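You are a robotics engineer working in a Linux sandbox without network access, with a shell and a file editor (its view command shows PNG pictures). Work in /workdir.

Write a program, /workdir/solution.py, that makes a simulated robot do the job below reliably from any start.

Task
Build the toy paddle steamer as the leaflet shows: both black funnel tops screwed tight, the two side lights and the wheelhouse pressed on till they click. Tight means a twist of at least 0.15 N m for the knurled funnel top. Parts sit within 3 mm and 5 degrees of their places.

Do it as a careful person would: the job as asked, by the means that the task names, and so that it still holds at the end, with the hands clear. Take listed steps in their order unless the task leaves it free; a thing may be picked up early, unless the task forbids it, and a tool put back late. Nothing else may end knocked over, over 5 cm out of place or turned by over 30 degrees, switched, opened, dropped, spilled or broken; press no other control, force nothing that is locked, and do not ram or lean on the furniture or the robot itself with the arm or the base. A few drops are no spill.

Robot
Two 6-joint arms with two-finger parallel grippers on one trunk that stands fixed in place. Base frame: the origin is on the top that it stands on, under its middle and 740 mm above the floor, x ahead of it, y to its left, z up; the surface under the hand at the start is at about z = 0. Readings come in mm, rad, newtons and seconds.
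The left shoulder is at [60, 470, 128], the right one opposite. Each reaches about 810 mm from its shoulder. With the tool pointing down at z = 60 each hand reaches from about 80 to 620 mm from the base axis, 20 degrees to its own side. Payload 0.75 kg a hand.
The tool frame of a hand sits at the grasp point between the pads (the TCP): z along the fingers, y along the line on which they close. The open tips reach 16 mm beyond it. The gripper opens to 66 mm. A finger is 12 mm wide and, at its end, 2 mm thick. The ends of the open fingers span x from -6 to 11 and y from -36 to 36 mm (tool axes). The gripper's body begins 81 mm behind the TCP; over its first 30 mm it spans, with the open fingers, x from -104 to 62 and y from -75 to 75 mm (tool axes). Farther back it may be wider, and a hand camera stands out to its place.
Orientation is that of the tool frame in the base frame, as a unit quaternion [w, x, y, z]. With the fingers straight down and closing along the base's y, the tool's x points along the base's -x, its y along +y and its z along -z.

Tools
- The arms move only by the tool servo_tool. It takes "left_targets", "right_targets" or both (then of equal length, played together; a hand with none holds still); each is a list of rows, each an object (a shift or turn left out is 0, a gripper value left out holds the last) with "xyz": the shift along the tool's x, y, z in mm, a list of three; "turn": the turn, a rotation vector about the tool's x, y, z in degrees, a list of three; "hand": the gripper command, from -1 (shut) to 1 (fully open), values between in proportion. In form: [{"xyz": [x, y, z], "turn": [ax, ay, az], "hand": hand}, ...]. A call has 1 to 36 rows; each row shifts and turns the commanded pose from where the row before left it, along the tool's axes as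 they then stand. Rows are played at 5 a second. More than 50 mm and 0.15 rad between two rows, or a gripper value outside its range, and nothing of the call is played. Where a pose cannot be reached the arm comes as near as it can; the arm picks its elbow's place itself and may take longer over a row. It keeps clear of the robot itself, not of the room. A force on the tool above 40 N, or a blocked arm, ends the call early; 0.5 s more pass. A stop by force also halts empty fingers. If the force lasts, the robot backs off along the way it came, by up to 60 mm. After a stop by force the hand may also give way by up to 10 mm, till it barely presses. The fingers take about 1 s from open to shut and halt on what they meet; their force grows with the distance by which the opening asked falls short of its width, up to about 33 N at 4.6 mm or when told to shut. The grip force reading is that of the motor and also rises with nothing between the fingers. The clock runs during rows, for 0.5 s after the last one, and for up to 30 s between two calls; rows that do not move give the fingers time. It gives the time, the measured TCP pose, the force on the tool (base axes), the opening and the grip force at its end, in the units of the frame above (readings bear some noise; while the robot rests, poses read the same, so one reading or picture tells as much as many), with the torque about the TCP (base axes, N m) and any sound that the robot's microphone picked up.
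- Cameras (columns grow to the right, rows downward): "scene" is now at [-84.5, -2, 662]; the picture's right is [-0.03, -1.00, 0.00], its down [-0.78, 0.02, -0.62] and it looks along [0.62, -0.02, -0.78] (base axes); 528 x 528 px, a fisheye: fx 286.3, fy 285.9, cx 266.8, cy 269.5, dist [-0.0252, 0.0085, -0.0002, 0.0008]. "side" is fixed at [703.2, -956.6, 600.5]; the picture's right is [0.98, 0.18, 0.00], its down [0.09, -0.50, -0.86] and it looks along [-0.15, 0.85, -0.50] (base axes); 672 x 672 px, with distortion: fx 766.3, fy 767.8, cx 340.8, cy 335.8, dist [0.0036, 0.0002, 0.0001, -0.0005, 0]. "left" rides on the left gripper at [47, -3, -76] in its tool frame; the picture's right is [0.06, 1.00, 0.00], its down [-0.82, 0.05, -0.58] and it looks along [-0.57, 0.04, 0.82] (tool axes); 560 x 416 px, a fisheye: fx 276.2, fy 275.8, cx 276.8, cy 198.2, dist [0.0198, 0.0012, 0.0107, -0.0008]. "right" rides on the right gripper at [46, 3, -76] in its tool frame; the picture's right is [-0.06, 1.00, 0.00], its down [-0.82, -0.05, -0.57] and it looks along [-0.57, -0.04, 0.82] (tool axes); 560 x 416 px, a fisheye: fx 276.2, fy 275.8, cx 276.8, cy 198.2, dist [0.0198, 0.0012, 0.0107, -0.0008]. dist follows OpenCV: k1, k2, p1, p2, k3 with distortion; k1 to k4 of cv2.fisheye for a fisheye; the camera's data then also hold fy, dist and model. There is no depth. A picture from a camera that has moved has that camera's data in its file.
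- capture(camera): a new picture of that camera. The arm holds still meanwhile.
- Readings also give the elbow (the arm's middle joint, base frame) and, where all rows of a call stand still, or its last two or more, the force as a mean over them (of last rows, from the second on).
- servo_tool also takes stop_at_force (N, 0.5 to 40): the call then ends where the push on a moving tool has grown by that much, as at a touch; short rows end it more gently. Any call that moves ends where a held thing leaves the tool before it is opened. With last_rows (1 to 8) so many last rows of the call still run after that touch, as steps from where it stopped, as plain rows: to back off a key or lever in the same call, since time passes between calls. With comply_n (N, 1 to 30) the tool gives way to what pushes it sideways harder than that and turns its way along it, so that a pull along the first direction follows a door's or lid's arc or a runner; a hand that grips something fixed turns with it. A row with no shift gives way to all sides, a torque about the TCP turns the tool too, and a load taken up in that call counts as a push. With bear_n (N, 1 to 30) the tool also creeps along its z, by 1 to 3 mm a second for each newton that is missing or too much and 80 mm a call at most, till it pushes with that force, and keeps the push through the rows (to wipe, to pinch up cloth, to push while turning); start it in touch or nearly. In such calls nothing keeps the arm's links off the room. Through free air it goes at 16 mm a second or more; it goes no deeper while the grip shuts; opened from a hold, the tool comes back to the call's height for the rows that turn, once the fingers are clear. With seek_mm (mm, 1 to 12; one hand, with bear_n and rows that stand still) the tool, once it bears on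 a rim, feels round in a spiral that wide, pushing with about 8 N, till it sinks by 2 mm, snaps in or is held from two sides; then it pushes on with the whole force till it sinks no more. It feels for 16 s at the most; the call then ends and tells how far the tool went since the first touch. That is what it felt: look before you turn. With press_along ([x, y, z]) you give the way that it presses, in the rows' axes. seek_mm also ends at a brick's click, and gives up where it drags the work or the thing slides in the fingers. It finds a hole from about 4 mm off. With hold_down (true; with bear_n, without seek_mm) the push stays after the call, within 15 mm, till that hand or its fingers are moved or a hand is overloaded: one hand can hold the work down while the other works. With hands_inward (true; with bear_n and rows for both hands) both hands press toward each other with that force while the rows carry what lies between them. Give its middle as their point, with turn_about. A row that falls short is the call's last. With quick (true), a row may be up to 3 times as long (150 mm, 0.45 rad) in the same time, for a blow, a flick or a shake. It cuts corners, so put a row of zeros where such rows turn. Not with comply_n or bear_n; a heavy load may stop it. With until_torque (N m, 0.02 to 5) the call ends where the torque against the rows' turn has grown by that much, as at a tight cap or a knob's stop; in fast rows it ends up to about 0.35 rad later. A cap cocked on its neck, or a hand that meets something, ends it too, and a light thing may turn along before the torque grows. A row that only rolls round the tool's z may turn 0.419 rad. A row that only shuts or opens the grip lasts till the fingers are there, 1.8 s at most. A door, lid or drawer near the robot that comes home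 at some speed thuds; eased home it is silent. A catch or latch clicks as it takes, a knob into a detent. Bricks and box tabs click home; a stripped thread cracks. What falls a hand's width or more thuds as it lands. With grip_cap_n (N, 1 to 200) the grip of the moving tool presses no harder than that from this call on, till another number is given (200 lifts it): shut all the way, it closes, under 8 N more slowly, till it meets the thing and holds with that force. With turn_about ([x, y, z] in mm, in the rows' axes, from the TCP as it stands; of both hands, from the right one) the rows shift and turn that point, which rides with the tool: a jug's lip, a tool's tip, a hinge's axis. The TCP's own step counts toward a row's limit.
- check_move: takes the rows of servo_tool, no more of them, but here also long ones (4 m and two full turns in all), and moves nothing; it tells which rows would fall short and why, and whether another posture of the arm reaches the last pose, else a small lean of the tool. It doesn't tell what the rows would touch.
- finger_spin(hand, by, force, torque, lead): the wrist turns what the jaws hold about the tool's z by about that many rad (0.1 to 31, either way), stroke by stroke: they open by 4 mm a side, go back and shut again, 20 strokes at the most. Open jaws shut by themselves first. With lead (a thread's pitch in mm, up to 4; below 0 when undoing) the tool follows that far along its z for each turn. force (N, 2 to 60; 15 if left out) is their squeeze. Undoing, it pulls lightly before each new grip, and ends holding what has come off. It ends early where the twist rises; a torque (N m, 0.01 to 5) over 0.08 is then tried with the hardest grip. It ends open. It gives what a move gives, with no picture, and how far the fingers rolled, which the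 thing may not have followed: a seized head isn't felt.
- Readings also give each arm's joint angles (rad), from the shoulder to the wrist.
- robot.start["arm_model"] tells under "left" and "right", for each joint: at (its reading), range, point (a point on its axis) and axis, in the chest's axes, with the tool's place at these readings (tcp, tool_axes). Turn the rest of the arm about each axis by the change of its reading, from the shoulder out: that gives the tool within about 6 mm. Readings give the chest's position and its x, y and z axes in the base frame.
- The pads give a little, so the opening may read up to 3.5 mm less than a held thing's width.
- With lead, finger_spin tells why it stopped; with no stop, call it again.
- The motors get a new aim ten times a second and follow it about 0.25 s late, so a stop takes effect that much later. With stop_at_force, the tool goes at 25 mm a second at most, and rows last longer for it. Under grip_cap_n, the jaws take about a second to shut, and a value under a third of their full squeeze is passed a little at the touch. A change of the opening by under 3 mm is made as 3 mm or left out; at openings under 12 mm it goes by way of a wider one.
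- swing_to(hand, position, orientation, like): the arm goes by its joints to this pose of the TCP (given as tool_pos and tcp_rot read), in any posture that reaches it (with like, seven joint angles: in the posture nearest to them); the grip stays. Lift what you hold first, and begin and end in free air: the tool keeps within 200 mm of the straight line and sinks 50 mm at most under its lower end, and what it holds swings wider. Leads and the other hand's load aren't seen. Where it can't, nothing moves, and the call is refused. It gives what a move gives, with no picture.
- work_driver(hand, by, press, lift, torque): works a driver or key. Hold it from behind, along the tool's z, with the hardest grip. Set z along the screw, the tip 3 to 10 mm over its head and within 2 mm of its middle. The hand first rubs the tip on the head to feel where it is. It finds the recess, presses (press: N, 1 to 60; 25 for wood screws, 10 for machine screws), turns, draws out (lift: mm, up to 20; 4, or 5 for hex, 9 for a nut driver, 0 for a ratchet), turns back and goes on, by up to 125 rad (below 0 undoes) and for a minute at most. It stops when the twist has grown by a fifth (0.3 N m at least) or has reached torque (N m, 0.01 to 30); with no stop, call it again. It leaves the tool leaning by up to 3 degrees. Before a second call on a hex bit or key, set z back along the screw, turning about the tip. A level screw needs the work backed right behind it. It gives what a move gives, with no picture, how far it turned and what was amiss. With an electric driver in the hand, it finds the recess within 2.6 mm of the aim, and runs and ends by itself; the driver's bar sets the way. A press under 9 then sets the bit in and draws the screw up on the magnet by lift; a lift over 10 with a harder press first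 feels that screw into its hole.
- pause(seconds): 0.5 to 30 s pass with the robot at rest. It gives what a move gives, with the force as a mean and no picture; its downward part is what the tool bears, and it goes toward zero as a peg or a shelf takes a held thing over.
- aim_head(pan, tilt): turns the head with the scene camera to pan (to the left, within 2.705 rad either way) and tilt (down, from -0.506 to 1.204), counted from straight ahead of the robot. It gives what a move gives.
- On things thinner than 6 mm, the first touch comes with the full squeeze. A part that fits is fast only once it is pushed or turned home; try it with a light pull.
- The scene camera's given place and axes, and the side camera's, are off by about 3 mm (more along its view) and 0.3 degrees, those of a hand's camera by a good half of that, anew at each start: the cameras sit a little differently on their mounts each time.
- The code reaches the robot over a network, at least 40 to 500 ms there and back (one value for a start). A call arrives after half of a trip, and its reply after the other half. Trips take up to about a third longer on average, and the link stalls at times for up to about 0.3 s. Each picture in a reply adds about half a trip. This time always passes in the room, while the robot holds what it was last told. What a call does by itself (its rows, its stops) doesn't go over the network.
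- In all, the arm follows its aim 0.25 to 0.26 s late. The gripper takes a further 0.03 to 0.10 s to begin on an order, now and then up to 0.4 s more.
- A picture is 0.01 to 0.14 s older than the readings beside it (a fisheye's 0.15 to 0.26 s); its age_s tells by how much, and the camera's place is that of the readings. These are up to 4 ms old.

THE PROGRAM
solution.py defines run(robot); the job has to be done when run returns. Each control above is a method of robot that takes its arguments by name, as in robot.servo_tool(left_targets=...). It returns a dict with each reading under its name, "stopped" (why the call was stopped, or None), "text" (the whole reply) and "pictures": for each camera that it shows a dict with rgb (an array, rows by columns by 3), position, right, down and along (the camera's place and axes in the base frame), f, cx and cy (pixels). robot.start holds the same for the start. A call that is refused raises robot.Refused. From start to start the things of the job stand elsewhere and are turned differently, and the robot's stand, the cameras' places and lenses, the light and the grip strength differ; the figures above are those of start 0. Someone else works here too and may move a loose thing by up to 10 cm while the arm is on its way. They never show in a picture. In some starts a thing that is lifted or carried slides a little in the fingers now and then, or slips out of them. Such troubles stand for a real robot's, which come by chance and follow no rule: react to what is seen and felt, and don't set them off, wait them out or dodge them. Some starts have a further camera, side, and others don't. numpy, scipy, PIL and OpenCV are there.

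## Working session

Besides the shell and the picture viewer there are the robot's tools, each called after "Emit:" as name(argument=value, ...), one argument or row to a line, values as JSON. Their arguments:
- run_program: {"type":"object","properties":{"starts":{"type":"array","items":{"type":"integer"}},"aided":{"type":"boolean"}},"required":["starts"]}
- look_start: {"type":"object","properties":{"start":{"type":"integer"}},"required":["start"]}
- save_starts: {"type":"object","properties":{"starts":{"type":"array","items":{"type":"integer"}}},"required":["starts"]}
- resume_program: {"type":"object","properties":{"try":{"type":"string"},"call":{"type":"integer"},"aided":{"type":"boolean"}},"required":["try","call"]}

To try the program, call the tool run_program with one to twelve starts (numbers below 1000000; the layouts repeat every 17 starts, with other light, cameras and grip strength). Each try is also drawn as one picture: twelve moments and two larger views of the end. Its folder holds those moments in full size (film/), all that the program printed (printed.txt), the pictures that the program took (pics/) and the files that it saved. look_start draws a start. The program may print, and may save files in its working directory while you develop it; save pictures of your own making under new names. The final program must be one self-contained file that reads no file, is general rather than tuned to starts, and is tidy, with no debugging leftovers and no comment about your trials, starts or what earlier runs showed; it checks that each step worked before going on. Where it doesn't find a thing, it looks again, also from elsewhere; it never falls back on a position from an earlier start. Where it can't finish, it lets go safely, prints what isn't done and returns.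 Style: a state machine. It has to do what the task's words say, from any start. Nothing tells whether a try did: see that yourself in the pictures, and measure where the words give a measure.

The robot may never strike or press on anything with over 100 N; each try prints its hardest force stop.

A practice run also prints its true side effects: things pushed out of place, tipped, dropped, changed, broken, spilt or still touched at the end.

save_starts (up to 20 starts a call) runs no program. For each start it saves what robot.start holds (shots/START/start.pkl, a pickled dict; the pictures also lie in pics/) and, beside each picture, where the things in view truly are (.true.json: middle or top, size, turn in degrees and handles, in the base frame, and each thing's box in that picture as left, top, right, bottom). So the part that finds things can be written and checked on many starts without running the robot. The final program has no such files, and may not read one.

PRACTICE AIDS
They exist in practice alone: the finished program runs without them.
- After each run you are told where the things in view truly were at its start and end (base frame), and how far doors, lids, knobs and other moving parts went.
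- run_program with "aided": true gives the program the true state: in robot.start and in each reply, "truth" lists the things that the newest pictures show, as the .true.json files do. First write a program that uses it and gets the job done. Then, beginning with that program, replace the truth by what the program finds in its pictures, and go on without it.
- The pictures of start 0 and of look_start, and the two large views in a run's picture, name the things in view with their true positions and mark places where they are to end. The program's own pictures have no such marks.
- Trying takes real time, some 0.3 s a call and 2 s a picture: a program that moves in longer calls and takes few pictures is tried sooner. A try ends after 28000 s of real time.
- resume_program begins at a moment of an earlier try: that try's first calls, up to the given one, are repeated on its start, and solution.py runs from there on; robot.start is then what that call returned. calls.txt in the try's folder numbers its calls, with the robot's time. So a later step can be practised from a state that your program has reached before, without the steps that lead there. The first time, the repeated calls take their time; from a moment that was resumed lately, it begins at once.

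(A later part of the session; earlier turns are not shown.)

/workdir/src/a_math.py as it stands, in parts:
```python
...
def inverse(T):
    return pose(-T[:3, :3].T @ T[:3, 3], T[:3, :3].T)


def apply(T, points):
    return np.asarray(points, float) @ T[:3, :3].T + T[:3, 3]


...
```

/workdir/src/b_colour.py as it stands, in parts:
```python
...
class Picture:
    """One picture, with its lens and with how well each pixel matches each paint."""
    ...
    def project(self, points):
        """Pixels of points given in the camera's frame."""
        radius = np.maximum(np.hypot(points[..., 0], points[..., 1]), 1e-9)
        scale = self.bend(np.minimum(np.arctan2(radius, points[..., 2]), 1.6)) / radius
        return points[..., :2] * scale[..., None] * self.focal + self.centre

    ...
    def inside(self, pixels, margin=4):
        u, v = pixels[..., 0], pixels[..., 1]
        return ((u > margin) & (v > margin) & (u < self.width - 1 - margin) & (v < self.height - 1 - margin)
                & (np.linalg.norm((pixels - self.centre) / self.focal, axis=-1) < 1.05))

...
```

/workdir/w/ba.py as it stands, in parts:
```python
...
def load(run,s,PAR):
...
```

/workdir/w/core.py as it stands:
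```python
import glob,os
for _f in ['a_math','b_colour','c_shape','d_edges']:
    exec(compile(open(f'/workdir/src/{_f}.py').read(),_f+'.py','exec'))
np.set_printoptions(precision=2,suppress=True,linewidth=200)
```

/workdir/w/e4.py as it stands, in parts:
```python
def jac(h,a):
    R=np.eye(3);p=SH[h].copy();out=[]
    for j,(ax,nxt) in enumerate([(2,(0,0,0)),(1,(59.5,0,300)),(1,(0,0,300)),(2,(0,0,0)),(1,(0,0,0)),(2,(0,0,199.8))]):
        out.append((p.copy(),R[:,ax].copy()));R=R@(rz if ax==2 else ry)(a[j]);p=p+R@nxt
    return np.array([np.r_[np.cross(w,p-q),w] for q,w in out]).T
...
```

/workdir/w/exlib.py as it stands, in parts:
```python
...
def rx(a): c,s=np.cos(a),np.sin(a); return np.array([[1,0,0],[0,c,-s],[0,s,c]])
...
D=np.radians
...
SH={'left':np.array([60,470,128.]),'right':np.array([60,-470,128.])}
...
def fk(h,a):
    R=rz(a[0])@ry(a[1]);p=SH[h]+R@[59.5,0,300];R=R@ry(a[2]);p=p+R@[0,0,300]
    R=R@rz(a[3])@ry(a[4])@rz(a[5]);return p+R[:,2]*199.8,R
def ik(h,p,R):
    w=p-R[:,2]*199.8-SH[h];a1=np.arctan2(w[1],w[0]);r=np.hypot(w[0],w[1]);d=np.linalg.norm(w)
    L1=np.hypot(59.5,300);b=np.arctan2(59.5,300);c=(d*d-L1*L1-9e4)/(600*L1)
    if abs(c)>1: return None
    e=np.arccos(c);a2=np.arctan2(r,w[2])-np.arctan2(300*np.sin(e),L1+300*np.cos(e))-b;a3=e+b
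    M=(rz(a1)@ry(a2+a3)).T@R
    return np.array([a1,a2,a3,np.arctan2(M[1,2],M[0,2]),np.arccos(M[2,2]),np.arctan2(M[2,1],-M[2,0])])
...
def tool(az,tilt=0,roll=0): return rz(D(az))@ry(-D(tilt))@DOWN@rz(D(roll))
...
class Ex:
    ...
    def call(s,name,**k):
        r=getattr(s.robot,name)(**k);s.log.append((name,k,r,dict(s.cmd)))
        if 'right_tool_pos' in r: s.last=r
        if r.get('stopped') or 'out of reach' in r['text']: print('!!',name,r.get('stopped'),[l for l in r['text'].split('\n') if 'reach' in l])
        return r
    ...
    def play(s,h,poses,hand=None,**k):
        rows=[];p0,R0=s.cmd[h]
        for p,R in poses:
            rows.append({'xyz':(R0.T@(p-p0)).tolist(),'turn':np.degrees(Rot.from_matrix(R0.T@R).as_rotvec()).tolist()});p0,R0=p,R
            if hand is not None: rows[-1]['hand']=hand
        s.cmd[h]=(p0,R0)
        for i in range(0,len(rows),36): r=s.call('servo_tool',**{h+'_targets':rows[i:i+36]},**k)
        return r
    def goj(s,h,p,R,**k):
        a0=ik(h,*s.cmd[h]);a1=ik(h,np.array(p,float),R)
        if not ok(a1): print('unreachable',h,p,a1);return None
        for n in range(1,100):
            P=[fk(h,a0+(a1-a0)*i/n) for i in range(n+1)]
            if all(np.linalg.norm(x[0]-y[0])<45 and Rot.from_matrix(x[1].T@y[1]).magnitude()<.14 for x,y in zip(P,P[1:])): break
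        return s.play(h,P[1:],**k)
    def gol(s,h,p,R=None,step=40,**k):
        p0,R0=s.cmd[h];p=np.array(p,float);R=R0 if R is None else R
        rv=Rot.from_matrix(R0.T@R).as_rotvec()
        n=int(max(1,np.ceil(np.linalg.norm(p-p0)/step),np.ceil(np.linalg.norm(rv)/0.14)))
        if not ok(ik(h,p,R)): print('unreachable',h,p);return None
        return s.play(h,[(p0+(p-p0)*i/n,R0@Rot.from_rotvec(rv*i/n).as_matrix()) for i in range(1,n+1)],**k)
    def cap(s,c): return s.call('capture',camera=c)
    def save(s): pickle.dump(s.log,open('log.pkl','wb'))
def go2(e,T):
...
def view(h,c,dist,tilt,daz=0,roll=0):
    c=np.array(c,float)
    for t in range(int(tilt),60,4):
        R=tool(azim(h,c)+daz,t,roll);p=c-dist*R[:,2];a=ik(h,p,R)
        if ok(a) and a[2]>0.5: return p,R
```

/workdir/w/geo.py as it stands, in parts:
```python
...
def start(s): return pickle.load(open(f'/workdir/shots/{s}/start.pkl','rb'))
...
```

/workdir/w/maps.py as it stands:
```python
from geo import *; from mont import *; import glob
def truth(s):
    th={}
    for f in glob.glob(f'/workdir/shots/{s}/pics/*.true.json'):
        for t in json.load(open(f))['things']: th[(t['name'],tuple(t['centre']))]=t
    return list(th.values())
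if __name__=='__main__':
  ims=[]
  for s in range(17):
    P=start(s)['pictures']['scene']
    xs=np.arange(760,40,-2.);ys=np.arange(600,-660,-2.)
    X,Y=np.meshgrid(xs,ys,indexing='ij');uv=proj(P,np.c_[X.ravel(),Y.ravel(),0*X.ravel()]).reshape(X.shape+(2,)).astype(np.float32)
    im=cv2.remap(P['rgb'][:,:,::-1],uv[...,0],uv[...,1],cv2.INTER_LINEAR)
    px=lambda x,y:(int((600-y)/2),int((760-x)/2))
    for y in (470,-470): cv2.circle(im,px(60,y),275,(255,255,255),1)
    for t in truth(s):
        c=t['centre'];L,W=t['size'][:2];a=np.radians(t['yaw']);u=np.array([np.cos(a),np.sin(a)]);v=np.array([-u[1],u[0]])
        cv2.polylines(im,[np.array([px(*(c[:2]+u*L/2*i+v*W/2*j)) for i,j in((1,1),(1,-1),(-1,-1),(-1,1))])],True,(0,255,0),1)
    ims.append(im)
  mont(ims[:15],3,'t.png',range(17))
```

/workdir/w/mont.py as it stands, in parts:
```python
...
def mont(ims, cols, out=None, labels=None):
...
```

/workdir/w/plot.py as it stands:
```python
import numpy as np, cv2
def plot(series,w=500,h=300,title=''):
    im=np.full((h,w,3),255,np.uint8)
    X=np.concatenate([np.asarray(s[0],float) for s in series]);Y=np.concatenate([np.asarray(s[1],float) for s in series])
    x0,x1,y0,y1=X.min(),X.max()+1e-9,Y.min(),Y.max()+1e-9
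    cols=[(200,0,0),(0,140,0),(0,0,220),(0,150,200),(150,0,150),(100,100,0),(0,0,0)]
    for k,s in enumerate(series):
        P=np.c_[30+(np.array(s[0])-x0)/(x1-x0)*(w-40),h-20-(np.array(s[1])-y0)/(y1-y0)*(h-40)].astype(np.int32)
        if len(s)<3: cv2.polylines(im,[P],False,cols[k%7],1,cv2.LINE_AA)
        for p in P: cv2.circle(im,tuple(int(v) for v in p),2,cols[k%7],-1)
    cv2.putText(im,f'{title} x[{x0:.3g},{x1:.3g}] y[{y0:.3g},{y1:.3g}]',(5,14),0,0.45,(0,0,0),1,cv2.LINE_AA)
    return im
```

```bash
cd /workdir/w; cat > t14.py <<'E'
from core import *
import pickle
from maps import truth
np.set_printoptions(precision=2)
for s in range(17):
    S=pickle.load(open(f'../shots/{s}/start.pkl','rb'));out=f'{s:2d}'
    for c in ('scene','left','right'):
        pic=Picture(S['pictures'][c]);C=pic.read_pose
        X=np.stack(np.meshgrid(np.arange(200,680,8.),np.arange(-800,800,8.),[0]),-1).reshape(-1,3)
        px=pic.project(apply(inverse(C),X));px=px[pic.inside(px)].round().astype(int)
        rgb=pic.rgb[px[:,1],px[:,0]];hsv=cv2.cvtColor(rgb[None],cv2.COLOR_RGB2HSV)[0]
        w=(hsv[:,0]>10)&(hsv[:,0]<40)&(hsv[:,1]>.25)&(hsv[:,2]>.15);t=(hsv[:,0]>160)&(hsv[:,0]<205)&(hsv[:,1]>.15)&(hsv[:,2]>.15)
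        m=np.median(rgb[w]/rgb[w][:,1:2],0)
        out+=f' | {c[0]} G={np.median(rgb[w][:,1]):.2f} r={m[0]:.2f} b={m[2]:.2f}'
        if t.sum()>30: m=np.median(rgb[t]/rgb[t][:,1:2],0);out+=f' teal {np.median(rgb[t][:,1]):.2f} {m[0]:.2f} {m[2]:.2f}'
        else: out+=' '*20
    print(out)
for s in (0,3,6,9):
    L=pickle.load(open(f'../runs/004_start{s}/log.pkl','rb'))
    for c in ('left','right'):
        o=[]
        for l in L:
            if l[0]=='capture' and l[1]['camera']==c:
                rgb=l[2]['pictures'][c]['rgb'][:200:4,::4].reshape(-1,3).astype(np.float32)/255;hsv=cv2.cvtColor(rgb[None],cv2.COLOR_RGB2HSV)[0]
                w=(hsv[:,0]>10)&(hsv[:,0]<35)&(hsv[:,1]>.25)&(hsv[:,2]>.15);m=np.median(rgb[w]/rgb[w][:,1:2],0);o.append(f'{np.median(rgb[w][:,1]):.2f}/{m[0]:.2f}/{m[2]:.2f}')
        print(s,c,*o)
E
python3 t14.py
```

```text
 0 | s G=0.39 r=1.38 b=0.68 teal 0.57 0.70 1.06 | l G=0.42 r=1.32 b=0.69 teal 0.61 0.73 1.03 | r G=0.38 r=1.37 b=0.67 teal 0.62 0.67 1.06
 1 | s G=0.45 r=1.36 b=0.67 teal 0.65 0.70 1.05 | l G=0.42 r=1.38 b=0.66 teal 0.66 0.72 1.03 | r G=0.40 r=1.38 b=0.65 teal 0.58 0.68 1.02
 2 | s G=0.40 r=1.36 b=0.68 teal 0.56 0.69 1.06 | l G=0.37 r=1.27 b=0.76 teal 0.63 0.68 1.06 | r G=0.39 r=1.36 b=0.68 teal 0.48 0.66 1.07
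 3 | s G=0.38 r=1.37 b=0.66 teal 0.60 0.68 1.04 | l G=0.32 r=1.34 b=0.69 teal 0.53 0.67 1.06 | r G=0.41 r=1.38 b=0.66 teal 0.56 0.66 1.04
 4 | s G=0.40 r=1.38 b=0.68 teal 0.57 0.69 1.05 | l G=0.44 r=1.42 b=0.67 teal 0.67 0.73 1.04 | r G=0.43 r=1.34 b=0.70 teal 0.59 0.65 1.07
 5 | s G=0.43 r=1.37 b=0.66 teal 0.62 0.69 1.02 | l G=0.37 r=1.36 b=0.67 teal 0.57 0.69 1.05 | r G=0.43 r=1.41 b=0.64 teal 0.60 0.69 1.01
 6 | s G=0.59 r=1.33 b=0.70 teal 0.84 0.68 1.07 | l G=0.43 r=1.32 b=0.68 teal 0.70 0.69 1.05 | r G=0.39 r=1.29 b=0.70 teal 0.53 0.68 1.06
 7 | s G=0.38 r=1.51 b=0.64 teal 0.51 0.74 1.02 | l G=0.37 r=1.41 b=0.66 teal 0.58 0.71 1.04 | r G=0.33 r=1.38 b=0.67 teal 0.41 0.65 1.07
 8 | s G=0.43 r=1.40 b=0.66 teal 0.66 0.73 1.02 | l G=0.41 r=1.27 b=0.72 teal 0.50 0.66 1.09 | r G=0.48 r=1.36 b=0.70 teal 0.63 0.68 1.08
 9 | s G=0.39 r=1.37 b=0.68 teal 0.59 0.68 1.07 | l G=0.47 r=1.34 b=0.69 teal 0.72 0.70 1.07 | r G=0.41 r=1.33 b=0.69 teal 0.69 0.70 1.06
10 | s G=0.47 r=1.37 b=0.67 teal 0.63 0.69 1.05 | l G=0.48 r=1.43 b=0.65 teal 0.70 0.73 1.02 | r G=0.36 r=1.42 b=0.65 teal 0.47 0.68 1.03
11 | s G=0.41 r=1.44 b=0.63 teal 0.63 0.73 1.00 | l G=0.41 r=1.40 b=0.67 teal 0.57 0.73 1.03 | r G=0.42 r=1.34 b=0.69 teal 0.58 0.73 1.02
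12 | s G=0.43 r=1.39 b=0.65 teal 0.66 0.71 1.02 | l G=0.40 r=1.42 b=0.64 teal 0.64 0.75 1.01 | r G=0.41 r=1.38 b=0.65 teal 0.56 0.67 1.02
13 | s G=0.43 r=1.35 b=0.70 teal 0.61 0.69 1.06 | l G=0.44 r=1.20 b=0.76 teal 0.78 0.67 1.08 | r G=0.38 r=1.35 b=0.69 teal 0.45 0.66 1.07
14 | s G=0.49 r=1.32 b=0.70 teal 0.70 0.69 1.06 | l G=0.45 r=1.34 b=0.68 teal 0.73 0.72 1.04 | r G=0.45 r=1.34 b=0.68 teal 0.60 0.68 1.05
15 | s G=0.41 r=1.36 b=0.66 teal 0.58 0.68 1.04 | l G=0.36 r=1.38 b=0.66 teal 0.54 0.71 1.02 | r G=0.43 r=1.37 b=0.67 teal 0.58 0.66 1.05
16 | s G=0.39 r=1.39 b=0.63 teal 0.56 0.68 1.00 | l G=0.39 r=1.44 b=0.64 teal 0.62 0.74 1.02 | r G=0.42 r=1.37 b=0.67 teal 0.53 0.66 1.06
0 left 0.44/1.38/0.66 0.38/1.41/0.65 0.36/1.42/0.65 0.42/1.40/0.65 0.44/1.40/0.65 0.45/1.39/0.65 0.45/1.39/0.65 0.41/1.40/0.66 0.43/1.38/0.66 0.43/1.38/0.66 0.43/1.39/0.65 0.38/1.40/0.65
0 right 0.40/1.38/0.65 0.38/1.37/0.66 0.25/1.37/0.66 0.36/1.31/0.72 0.38/1.27/0.72 0.43/1.39/0.65 0.40/1.34/0.69 0.44/1.33/0.68 0.39/1.33/0.69 0.42/1.34/0.69 0.38/1.34/0.68 0.42/1.36/0.67
3 left 0.41/1.38/0.67 0.40/1.39/0.67 0.42/1.39/0.67 0.37/1.39/0.67 0.41/1.39/0.66 0.37/1.39/0.66 0.39/1.39/0.67 0.42/1.38/0.67 0.36/1.36/0.69 0.39/1.36/0.68 0.39/1.39/0.67 0.36/1.37/0.68
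3 right 0.37/1.41/0.63 0.37/1.39/0.65 0.28/1.39/0.65 0.29/1.34/0.69 0.38/1.30/0.70 0.39/1.41/0.63 0.44/1.37/0.67 0.43/1.37/0.66 0.40/1.37/0.67 0.40/1.38/0.66 0.40/1.37/0.66 0.46/1.38/0.66
6 left 0.44/1.33/0.68 0.42/1.33/0.69 0.43/1.34/0.67 0.40/1.34/0.68 0.43/1.35/0.66 0.42/1.35/0.67 0.40/1.33/0.68 0.40/1.34/0.67 0.38/1.33/0.68 0.42/1.34/0.67 0.38/1.35/0.66 0.40/1.34/0.67
6 right 0.42/1.34/0.66 0.38/1.33/0.67 0.32/1.31/0.69 0.38/1.25/0.73 0.36/1.24/0.72 0.47/1.33/0.66 0.46/1.28/0.69 0.52/1.29/0.69 0.40/1.29/0.69 0.42/1.29/0.69 0.46/1.28/0.70 0.43/1.31/0.68
9 left 0.54/1.32/0.70 0.42/1.35/0.69 0.51/1.33/0.69 0.51/1.34/0.68 0.50/1.33/0.68 0.48/1.32/0.70 0.52/1.29/0.73 0.47/1.33/0.69 0.50/1.33/0.69 0.47/1.33/0.68 0.47/1.34/0.68 0.44/1.34/0.68
9 right 0.40/1.36/0.66 0.35/1.37/0.67 0.27/1.37/0.67 0.26/1.34/0.69 0.33/1.27/0.73 0.38/1.37/0.66 0.42/1.32/0.70 0.46/1.32/0.69 0.35/1.33/0.70 0.38/1.34/0.69 0.37/1.34/0.69 0.33/1.36/0.67
```

```bash
cd /workdir/w; cat > e5.py <<'E'
def run(robot):
    e=Ex(robot);h='right';rng=np.random.default_rng(1)
    go2(e,{'left':((330,560,200),tool(10,0)),'right':((340,-450,220),tool(0,0))})
    def sync(h):
        p,R=e.cmd[h];q=Rot.from_matrix(R).as_quat()
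        r=e.call('swing_to',hand=h,position=list(map(float,p)),orientation=[float(q[i]) for i in (3,0,1,2)],like=e.last[h+'_joint angles']);print(r['t'],r['text'][:150].replace('\n','|'))
    print(e.last['t']);sync('right');sync('left')
    e.cap('left');print({k:v for k,v in e.log[-1][2]['pictures']['left'].items() if k!='rgb'})
    e.call('servo_tool',right_targets=[{'hand':-1}]*3,left_targets=[{'hand':-1}]*3)
    for i in range(14):
        T={}
        for hh,sg in (('left',1),('right',-1)):
            r=rng.uniform(300,640);az=rng.uniform(-30,20)*sg;p=SH[hh]*[1,1,0]+[r*np.cos(D(az)),r*np.sin(D(az)),rng.uniform(170,230)]
            T[hh]=view(hh,p,0,rng.uniform(0,25),rng.uniform(-20,20),rng.uniform(-40,40))
        go2(e,T)
        for s in (1,-1):
            go2(e,{hh:fk(hh,ik(hh,*e.cmd[hh])+s*np.array([.05,.05,-.05,.05,.05,.05])) for hh in SH})
    h='left'
    for p,R in (((330,470,60),tool(0,0)),((330,470,60),tool(0,35)),((330,470,60),tool(0,0,0)@rx(D(25)))):
        e.goj(h,(330,470,150),R);e.gol(h,p)
        for z in list(range(20,-21,-5))+[-10,0,10,30,60]:
            e.play(h,[(np.array([330,470,z]),R)]*3)
    e.goj(h,(330,470,150),tool(0,0));e.gol(h,(330,470,14))
    for f in (5,15,28): print(e.call('servo_tool',left_targets=[{}]*10,bear_n=f)['text'][:330].replace('\n','|'))
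    e.call('servo_tool',left_targets=[{}]*3)
    e.call('servo_tool',left_targets=[{'xyz':[0,0,-30]}]*3)
    e.save()
E
cat exlib.py e5.py > ../solution.py
```

```text
(no output)
```

Emit:
run_program(
  starts=[0,6],
  aided=true,
)

```text
start 0: the program ran to its end; ended at 141 s after 102 calls; force stops 5, the hardest at 53 N; side effects: none; picture: runs/006_start0/film.png
truly, at the start (base frame, mm): steamer hull middle [524.0, -23.0, 68.0], turned 143.0 degrees; toy boiler middle [532.0, -278.0, 25.0], turned 90.0 degrees; paddle wheel middle [627.0, -280.0, 27.0], turned 90.0 degrees; steamer deck middle [432.0, -399.0, 27.0], turned 85.0 degrees; steamer cabin middle [626.0, -412.0, 21.0], turned 90.0 degrees; cabin roof middle [531.0, -401.0, 21.0], turned 90.0 degrees; steamer funnel middle [458.0, 233.0, 24.0], turned 90.0 degrees; steamer funnel middle [389.0, 209.0, 20.0], turned 140.0 degrees; life ring middle [576.0, 241.0, 9.0], turned 177.0 degrees; flag mast middle [458.0, 357.0, 54.0], turned 90.0 degrees; toy captain middle [486.0, 177.0, 19.0], turned -132.0 degrees; toy sailor middle [524.0, 225.0, 23.0], turned -68.0 degrees; knurled funnel top middle [631.0, 244.0, 12.0], turned 57.0 degrees; knurled funnel top middle [534.0, 306.0, 12.0], turned -166.0 degrees; red side light middle [615.0, 361.0, 12.0], turned 22.0 degrees; green side light middle [581.0, 357.0, 12.0], turned 153.0 degrees
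truly, at the end (base frame, mm): steamer hull middle [524.0, -23.0, 68.0], turned 143.0 degrees; toy boiler middle [532.0, -278.0, 25.0], turned 90.0 degrees; paddle wheel middle [627.0, -280.0, 27.0], turned 90.0 degrees; steamer deck middle [432.0, -399.0, 27.0], turned 85.0 degrees; steamer cabin middle [626.0, -412.0, 21.0], turned 90.0 degrees; cabin roof middle [531.0, -401.0, 21.0], turned 90.0 degrees; steamer funnel middle [458.0, 233.0, 24.0], turned 90.0 degrees; steamer funnel middle [389.0, 209.0, 20.0], turned 140.0 degrees; life ring middle [576.0, 241.0, 9.0], turned 177.0 degrees; flag mast middle [458.0, 357.0, 54.0], turned 90.0 degrees; toy captain middle [486.0, 177.0, 19.0], turned -132.0 degrees; toy sailor middle [524.0, 225.0, 23.0], turned -68.0 degrees; knurled funnel top middle [631.0, 244.0, 12.0], turned 57.0 degrees; knurled funnel top middle [534.0, 306.0, 12.0], turned -166.0 degrees; red side light middle [615.0, 361.0, 12.0], turned 22.0 degrees; green side light middle [581.0, 357.0, 12.0], turned 153.0 degrees
2.7
3.6 t: 3.6|left_tool_pos: [329.3, 563.1, 198.2]|left_tcp_rot: [-0.001, -0.087, 0.996, 0.007]|left_ft_force: [6.3, 5.0, 3.6]|left_torque: [-0.01, 0.02, -0.
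4.5 t: 4.5|left_tool_pos: [328.6, 560.9, 197.2]|left_tcp_rot: [-0.005, -0.087, 0.996, 0.001]|left_ft_force: [-2.1, 0.4, 0.6]|left_torque: [0.11, -0.06, -0
{'position': array([283.8, 550.8, 274.3]), 'right': array([-0.23,  0.97,  0.  ]), 'down': array([0.8 , 0.19, 0.56]), 'along': array([ 0.55,  0.13, -0.83]), 'f': 276.2, 'cx': 276.8, 'cy': 198.2, 'fy': 275.8, 'dist': array([ 0.02,  0.  ,  0.01, -0.  ]), 'model': 'fisheye', 'age_s': 0.238}
!! servo_tool stopped in row 2 (left hand): the force on the tool passed its limit at 48 N (the readings are from after the stop); the commanded pose is now the measured one []
!! servo_tool stopped in row 2 (left hand): the force on the tool passed its limit at 53 N (the readings are from after the stop); the commanded pose is now the measured one []
!! servo_tool stopped in row 3 (left hand): the force on the tool passed its limit at 51 N (the readings are from after the stop); the commanded pose is now the measured one []
t: 135.5|left_tool_pos: [333.1, 466.6, 32.7]|left_tcp_rot: [0.018, 0.004, 1.0, -0.001]|left_ft_force: [1.1, 0.6, 3.0]|left_mean force: [1.69, 0.33, 3.57]|left_torque: [0.02, 0.09, 0.01]|left_width: 0.0|left_finger_force: 0.0|left_joint angles: [0.01, -0.059, 0.0, 2.356, 0.003, 0.81, 0.0]|left_elbow: [101.0, 469.9, 431.0]|right_t
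!! servo_tool stopped in row 7 (left hand): the force on the tool passed its limit at 44 N (the readings are from after the stop); the commanded pose is now the measured one []
t: 137.3|left_tool_pos: [333.3, 466.6, 16.1]|left_tcp_rot: [0.019, 0.005, 1.0, -0.001]|left_ft_force: [1.2, 0.3, 3.6]|left_mean force: [-1.16, 0.2, 10.93]|left_torque: [0.08, 0.02, 0.03]|left_width: 0.0|left_finger_force: 0.0|left_joint angles: [0.01, -0.016, 0.0, 2.377, 0.002, 0.744, 0.0]|left_elbow: [115.1, 469.1, 429.0]|right
!! servo_tool stopped in row 4 (left hand): the force on the tool passed its limit at 49 N (the readings are from after the stop); the commanded pose is now the measured one []
t: 138.7|left_tool_pos: [333.3, 466.6, 16.1]|left_tcp_rot: [0.02, 0.005, 1.0, -0.001]|left_ft_force: [-0.8, 0.1, 3.0]|left_mean force: [-5.23, -0.26, 17.5]|left_torque: [0.02, -0.01, 0.0]|left_width: 0.0|left_finger_force: 0.0|left_joint angles: [0.01, -0.017, 0.0, 2.379, 0.003, 0.74, 0.0]|left_elbow: [113.9, 469.0, 429.0]|right

start 6: the program ran to its end; ended at 125 s after 102 calls; force stops 5, the hardest at 53 N; side effects: none; picture: runs/006_start6/film.png
truly, at the start (base frame, mm): steamer hull middle [492.0, -16.0, 68.0], turned 11.0 degrees; toy boiler middle [552.0, -280.0, 25.0], turned 86.0 degrees; paddle wheel middle [647.0, -288.0, 27.0], turned 86.0 degrees; steamer deck middle [444.0, -343.0, 27.0], turned -99.0 degrees; steamer cabin middle [638.0, -420.0, 21.0], turned 86.0 degrees; cabin roof middle [544.0, -403.0, 21.0], turned 86.0 degrees; steamer funnel middle [370.0, 184.0, 20.0], turned -175.0 degrees; steamer funnel middle [379.0, 254.0, 20.0], turned -125.0 degrees; life ring middle [595.0, 309.0, 9.0], turned -180.0 degrees; flag mast middle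 [458.0, 357.0, 54.0], turned 90.0 degrees; toy captain middle [500.0, 364.0, 23.0], turned -122.0 degrees; toy sailor middle [590.0, 210.0, 23.0], turned -167.0 degrees; knurled funnel top middle [519.0, 233.0, 12.0], turned 90.0 degrees; knurled funnel top middle [546.0, 174.0, 8.0], turned 29.0 degrees; red side light middle [587.0, 258.0, 12.0], turned -3.0 degrees; green side light middle [665.0, 236.0, 12.0], turned 86.0 degrees
truly, at the end (base frame, mm): steamer hull middle [492.0, -16.0, 68.0], turned 11.0 degrees; toy boiler middle [552.0, -280.0, 25.0], turned 86.0 degrees; paddle wheel middle [647.0, -288.0, 27.0], turned 86.0 degrees; steamer deck middle [444.0, -343.0, 27.0], turned -99.0 degrees; steamer cabin middle [638.0, -420.0, 21.0], turned 86.0 degrees; cabin roof middle [544.0, -403.0, 21.0], turned 86.0 degrees; steamer funnel middle [370.0, 184.0, 20.0], turned -175.0 degrees; steamer funnel middle [379.0, 254.0, 20.0], turned -125.0 degrees; life ring middle [595.0, 309.0, 9.0], turned -180.0 degrees; flag mast middle [458.0, 357.0, 54.0], turned 90.0 degrees; toy captain middle [500.0, 364.0, 23.0], turned -122.0 degrees; toy sailor middle [590.0, 210.0, 23.0], turned -167.0 degrees; knurled funnel top middle [519.0, 233.0, 12.0], turned 90.0 degrees; knurled funnel top middle [546.0, 174.0, 8.0], turned 29.0 degrees; red side light middle [587.0, 258.0, 12.0], turned -3.0 degrees; green side light middle [665.0, 236.0, 12.0], turned 86.0 degrees
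2.4
3.1 t: 3.1|left_tool_pos: [331.5, 559.0, 196.6]|left_tcp_rot: [-0.005, -0.088, 0.996, -0.009]|left_ft_force: [7.1, 0.6, 0.6]|left_torque: [0.03, -0.07, 0.
3.9 t: 3.9|left_tool_pos: [330.1, 560.4, 194.8]|left_tcp_rot: [-0.008, -0.087, 0.996, -0.005]|left_ft_force: [6.6, 2.8, 2.9]|left_torque: [-0.11, 0.06, -0
{'position': array([286.7, 550.5, 272.4]), 'right': array([-0.23,  0.97, -0.01]), 'down': array([0.8 , 0.2 , 0.56]), 'along': array([ 0.55,  0.12, -0.83]), 'f': 276.2, 'cx': 276.8, 'cy': 198.2, 'fy': 275.8, 'dist': array([ 0.02,  0.  ,  0.01, -0.  ]), 'model': 'fisheye', 'age_s': 0.248}
!! servo_tool stopped in row 3 (left hand): the force on the tool passed its limit at 45 N (the readings are from after the stop); the commanded pose is now the measured one []
!! servo_tool stopped in row 3 (left hand): the force on the tool passed its limit at 42 N (the readings are from after the stop); the commanded pose is now the measured one []
!! servo_tool stopped in row 2 (left hand): the force on the tool passed its limit at 53 N (the readings are from after the stop); the commanded pose is now the measured one []
t: 120.1|left_tool_pos: [332.0, 470.3, 32.1]|left_tcp_rot: [0.006, -0.001, 1.0, -0.004]|left_ft_force: [0.7, 0.0, 3.7]|left_mean force: [1.01, 0.49, 3.81]|left_torque: [-0.01, 0.16, -0.06]|left_width: 0.0|left_finger_force: 0.1|left_joint angles: [-0.009, -0.047, 0.0, 2.344, 0.012, 0.834, -0.016]|left_elbow: [104.8, 470.1, 431.0
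!! servo_tool stopped in row 6 (left hand): the force on the tool passed its limit at 44 N (the readings are from after the stop); the commanded pose is now the measured one []
t: 121.8|left_tool_pos: [332.2, 470.3, 16.3]|left_tcp_rot: [0.007, -0.001, 1.0, -0.004]|left_ft_force: [-0.2, -1.1, 4.3]|left_mean force: [-1.11, 0.88, 11.05]|left_torque: [0.08, 0.14, 0.01]|left_width: 0.0|left_finger_force: 0.0|left_joint angles: [-0.009, -0.007, 0.0, 2.365, 0.014, 0.771, -0.017]|left_elbow: [118.2, 470.1, 428
!! servo_tool stopped in row 4 (left hand): the force on the tool passed its limit at 50 N (the readings are from after the stop); the commanded pose is now the measured one []
t: 123.0|left_tool_pos: [332.1, 470.4, 16.3]|left_tcp_rot: [0.008, -0.001, 1.0, -0.005]|left_ft_force: [-3.3, -0.2, 3.7]|left_mean force: [-5.5, -0.71, 19.02]|left_torque: [0.07, 0.01, -0.01]|left_width: 0.0|left_finger_force: 0.0|left_joint angles: [-0.009, -0.009, 0.0, 2.367, 0.014, 0.768, -0.017]|left_elbow: [117.0, 470.0, 42
```

```bash
cd /workdir/w; cat > t15.py <<'E'
from exlib import *
import pickle
from plot import *; from mont import *
exec(open('e4.py').read().split('def run')[0])
np.set_printoptions(precision=1)
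rd=lambda r,h:np.array(r[h+'_joint angles'])[[0,1,3,4,5,6]]*([1]*6 if h=='right' else [-1,1,1,-1,1,-1])
ims=[]
for s in (0,6):
    L=pickle.load(open(f'../runs/006_start{s}/log.pkl','rb'))
    if s==0: print(repr(L[4][2]['pictures']['left']['right'].tolist()))
    for h in ('left','right'):
        E=[];G=[];S=[]
        for i in range(6,48):
            n,k,r,cmd=L[i];ac=ik(h,*cmd[h]);ar=rd(r,h);E.append((ar-ac)*1000);S.append(np.sign(ac-ik(h,*L[i-1][3][h])))
            p=np.array(r[h+'_tool_pos']);G.append(np.hypot(*(p-SH[h])[:2]))
        E,G,S=map(np.array,(E,G,S))
        for j in range(6): ims.append(plot([(G[S[:,j]>0],E[S[:,j]>0,j],0),(G[S[:,j]<0],E[S[:,j]<0,j],0)],300,220,f'j{j+1}'))
    if s==0:
      for n,k,r,cmd in L[48:80]:
        h='left';ac=ik(h,*cmd[h]);ar=rd(r,h);J=jac(h,ar);J[:3]/=1000
        F=np.array(r.get('left_mean force',r['left_ft_force']))
        print(cmd[h][0][2],np.array(r[h+'_tool_pos']),(ar-ac)*1000,F,J.T@np.r_[F,r['left_torque']],'STOP' if r['stopped'] else '')
mont(ims,6,'t.png')
E
python3 t15.py
```

```text
[-0.2332, 0.9724, 0.0012]
150.00000000000009 [329.1 468.8 145.1] [-5.  11.2  7.   2.  -3.7  5. ] [ 7.5 -1.2  0. ] [-0.4  0.  -2.3 -0.2 -1.6  0.1] 
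60.000000000000014 [328.6 469.4  60. ] [-3.  -2.8  2.2  3.   4.  -2. ] [ 1.  -0.5  3.5] [-0.2 -1.  -1.2 -0.1 -0.2  0.1] 
20 [328.3 469.5  17.9] [-3.   3.4  5.6  5.  -5.7 -2. ] [ 1.5 -0.2  3.3] [-0.  -0.9 -1.2 -0.  -0.2  0. ] 
15 [328.3 469.5  15.9] [-3.  -5.4  1.8  5.   7.1 -2. ] [-1.6 -0.6 14.3] [-0.2 -3.3 -2.  -0.1  0.7  0. ] 
10 [328.3 469.5  15.7] [ -3.  -19.7  -1.8   5.   24.9  -2. ] [-7.   0.8 33.2] [ 0.2 -7.4 -3.4  0.1  2.1  0. ] 
5 [328.7 468.3  16.5] [ -7.  -36.2  -7.    2.   43.7  -2. ] [0.2 0.1 0.1] [ 0.1 -0.1 -0.1 -0.1 -0.1 -0. ] STOP
0 [329.3 468.4  16. ] [ -7.  -51.1 -12.    3.   59.5  -2. ] [-4.2 -0.7 18.4] [-0.1 -4.  -1.7 -0.1  1.3 -0. ] 
-5 [329.2 468.4  15.8] [ -7.  -66.2 -15.6   3.   77.2  -2. ] [-9.5 -0.9 37.8] [-0.3 -8.3 -3.3 -0.1  2.7  0. ] 
-10 [329.3 468.4  16.1] [ -7.  -82.7 -19.9   3.   97.   -2. ] [-3.3 -0.3 -0.3] [-0.1  0.3  1.3 -0.   0.5  0. ] STOP
-15 [329.2 468.4  16. ] [ -7.  -97.5 -23.9   3.  116.8  -2. ] [-7.4  0.4 17.9] [ 0.1 -3.7 -0.5  0.   1.8  0. ] 
-20 [329.2 468.4  15.9] [  -7.  -113.5  -27.5    3.   135.5   -2. ] [-12.3   0.6  35.8] [ 0.1 -7.4 -1.7  0.1  3.3  0. ] 
-10 [329.3 468.4  16.1] [ -7.  -81.7 -19.9   3.   97.   -2. ] [-3.5  0.5  5.5] [ 0.1 -1.1  0.2  0.1  0.6  0. ] 
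0 [325.3 468.4  21.8] [ -7.  -66.1 -18.    3.   99.5  -5. ] [-1.   0.8 -5.1] [0.1 1.6 1.6 0.2 0.3 0.1] 
10 [325.  468.5  31.4] [ -7.  -64.7 -17.8   3.   96.9  -5. ] [-1.1 -0.1 -5.6] [-0.   1.5  1.6 -0.   0.1 -0. ] 
30 [324.5 468.5  50.4] [ -7.  -60.8 -17.7   2.   90.9  -3. ] [-1.1 -0.9 -5.3] [-0.2  1.4  1.5 -0.2  0.1 -0.1] 
60 [324.7 468.3  79.9] [ -7.  -49.8 -27.8   2.   89.   -3. ] [-1.2 -0.1 -4.6] [-0.   1.2  1.5 -0.   0.1  0. ] 
150.00000000000006 [328.1 468.2 174.2] [ -9.  -35.4 -63.4   5.   97.1  -7. ] [6.1 0.4 2.4] [ 0.  -0.3 -2.3  0.1 -1.2  0. ] 
60.0 [329.9 469.4  88.2] [ -7.  -99.7 -48.8  14.  136.8 -21. ] [ 0.9 -0.2  4.2] [-0.  -1.1 -1.8 -0.  -0.6 -0. ] 
20 [330.8 468.7  48.9] [   -3.   -135.1   -34.8 -3155.6   107.8 -3127.6] [ 1.4 -0.9  3.8] [-0.2 -1.  -1.6 -0.1 -0.5 -0.1] 
15 [331.2 469.3  43.7] [   -2.   -136.5   -33.4 -3150.6    43.9 -3129.6] [ 1.4 -0.1  4.3] [-0.  -1.1 -1.7  0.  -0.6  0. ] 
10 [331.4 469.7  39.3] [   -2.   -142.6   -31.4 -3144.6   -17.3 -3136.6] [1.  0.4 4.4] [ 0.1 -1.1 -1.6  0.1 -0.5  0. ] 
5 [330.2 469.9  34.4] [   -0.   -151.5   -26.  -3143.6   -77.8 -3136.6] [1.5 0.6 4. ] [ 0.2 -1.1 -1.6  0.  -0.6 -0. ] 
0 [331.3 470.1  29.4] [   -0.   -152.1   -26.1 -3148.6  -142.5 -3131.6] [1.6 0.4 4.3] [ 0.1 -1.2 -1.8  0.1 -0.6  0.1] 
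-5 [331.3 469.1  24.2] [   -3.   -155.3   -22.7 -3157.6  -208.3 -3125.6] [ 1.5 -0.1  4.4] [-0.1 -1.2 -1.7  0.1 -0.6  0.1] 
-10 [331.9 467.2  19.2] [  -10.   -157.2   -20.7 -3144.6  -274.2 -3132.6] [ 1.7 -0.3  4.7] [-0.1 -1.3 -1.8  0.  -0.7  0. ] 
-15 [331.7 466.5  16. ] [  -12.   -170.6   -16.3 -3131.6  -339.1 -3146.6] [-7.6 -1.9 16.3] [-0.5 -3.3 -1.   0.  -0.4  0. ] 
-20 [331.6 466.5  16. ] [  -12.   -201.5   -11.2 -3131.6  -389.  -3148.6] [-22.5  -2.   34.9] [-0.7 -7.1 -0.2  0.1 -0.7  0. ] STOP
-10 [326.6 468.4  22.3] [   -5.   -192.2    -8.7 -3094.6  -251.2 -3181.6] [-1.   0.1 -6.3] [-0.1  1.7  2.1  0.1  0.8  0.1] 
0 [326.8 467.4  31.3] [  -10.   -178.1   -14.1 -3092.6  -128.5 -3190.6] [-1.1  0.3 -6.4] [ 0.1  1.7  2.2 -0.   0.8 -0. ] 
10 [327.1 464.5  40.4] [  -19.   -165.6   -19.4 -3148.6    -7.3 -3134.6] [-1.2 -0.5 -6.3] [-0.1  1.7  2.3 -0.   0.8 -0. ] 
30 [325.5 464.7  59.9] [ -19.  -152.7  -24.3  -10.   164.3   14. ] [-0.6  0.3 -6. ] [0.  1.5 2.1 0.1 0.7 0.1] 
60 [324.5 464.9  89. ] [ -21.  -126.7  -34.8    3.   150.8   -2. ] [-0.9  0.6 -4.9] [0.1 1.2 2.  0.1 0.6 0. ] 
```

View /workdir/w/t.png

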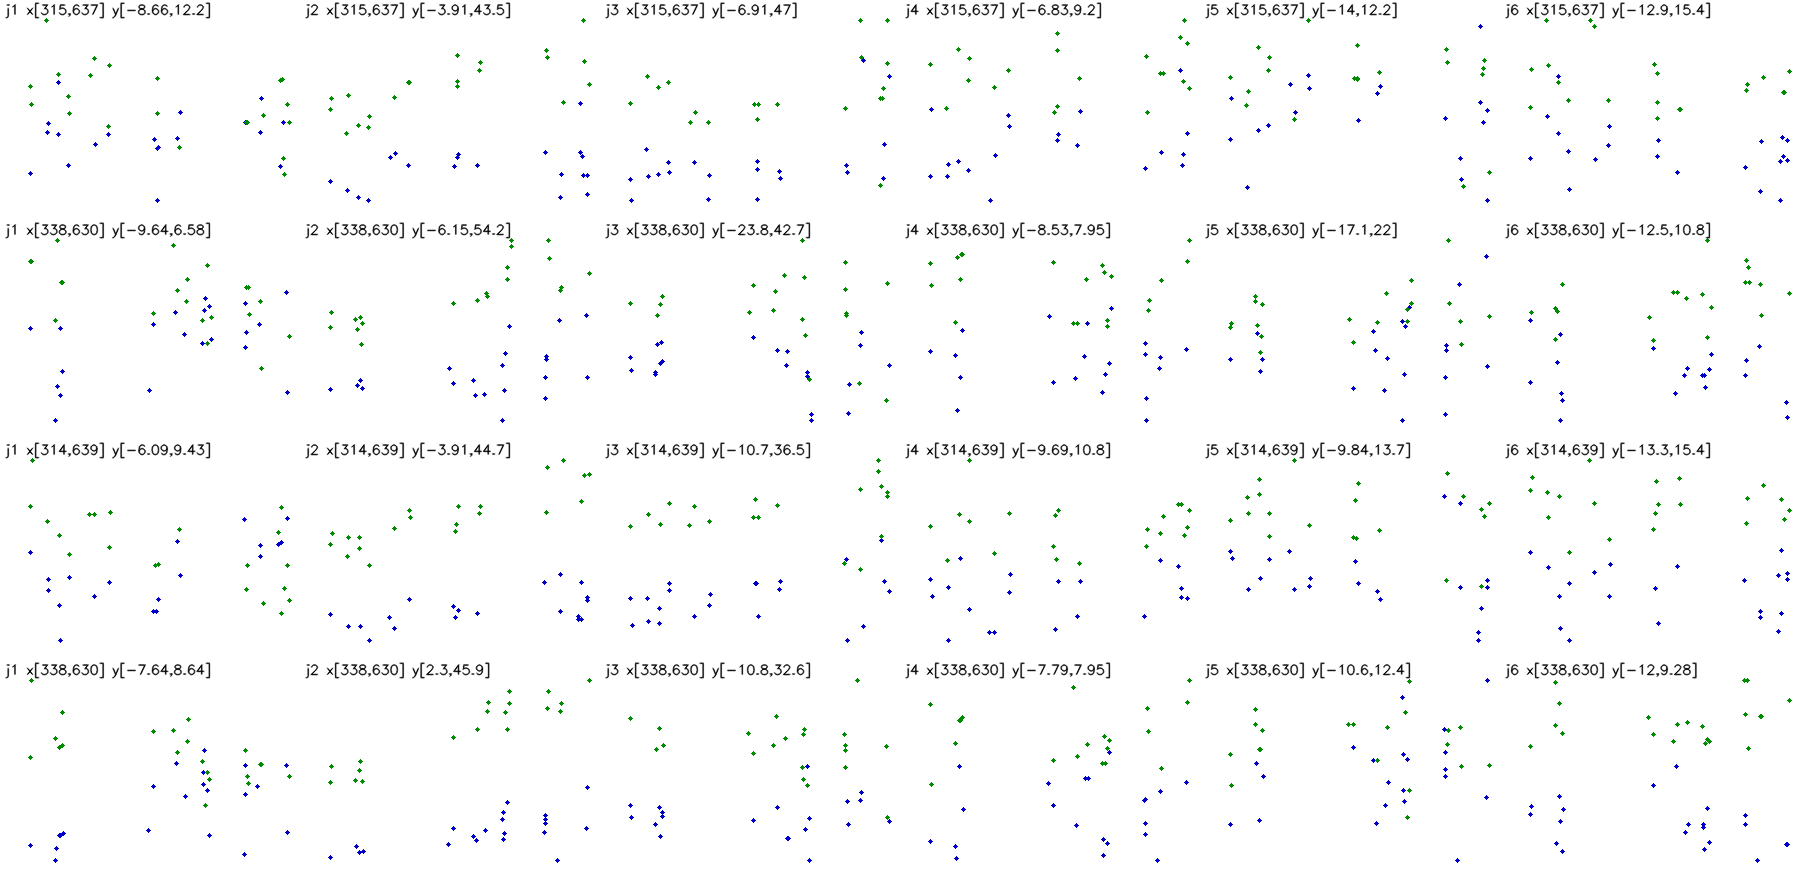

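```bash
cd /workdir; mkdir -p old; cp -r src old/src0; cat > w/t16.py <<'E'
from geo import *; from mont import *
import glob
L=pickle.load(open('../runs/003_start0/log.pkl','rb'))
ims=[l[2]['pictures']['left']['rgb'][:,:,::-1] for l in L if l[0]=='capture']
mont([cv2.resize(cv2.rotate(i,cv2.ROTATE_180),None,fx=1.6,fy=1.6,interpolation=cv2.INTER_CUBIC) for i in (ims[3],ims[4],ims[6],ims[7])],2,'t.png')
E
cd w; python3 t16.py
```

```text
(no output)
```

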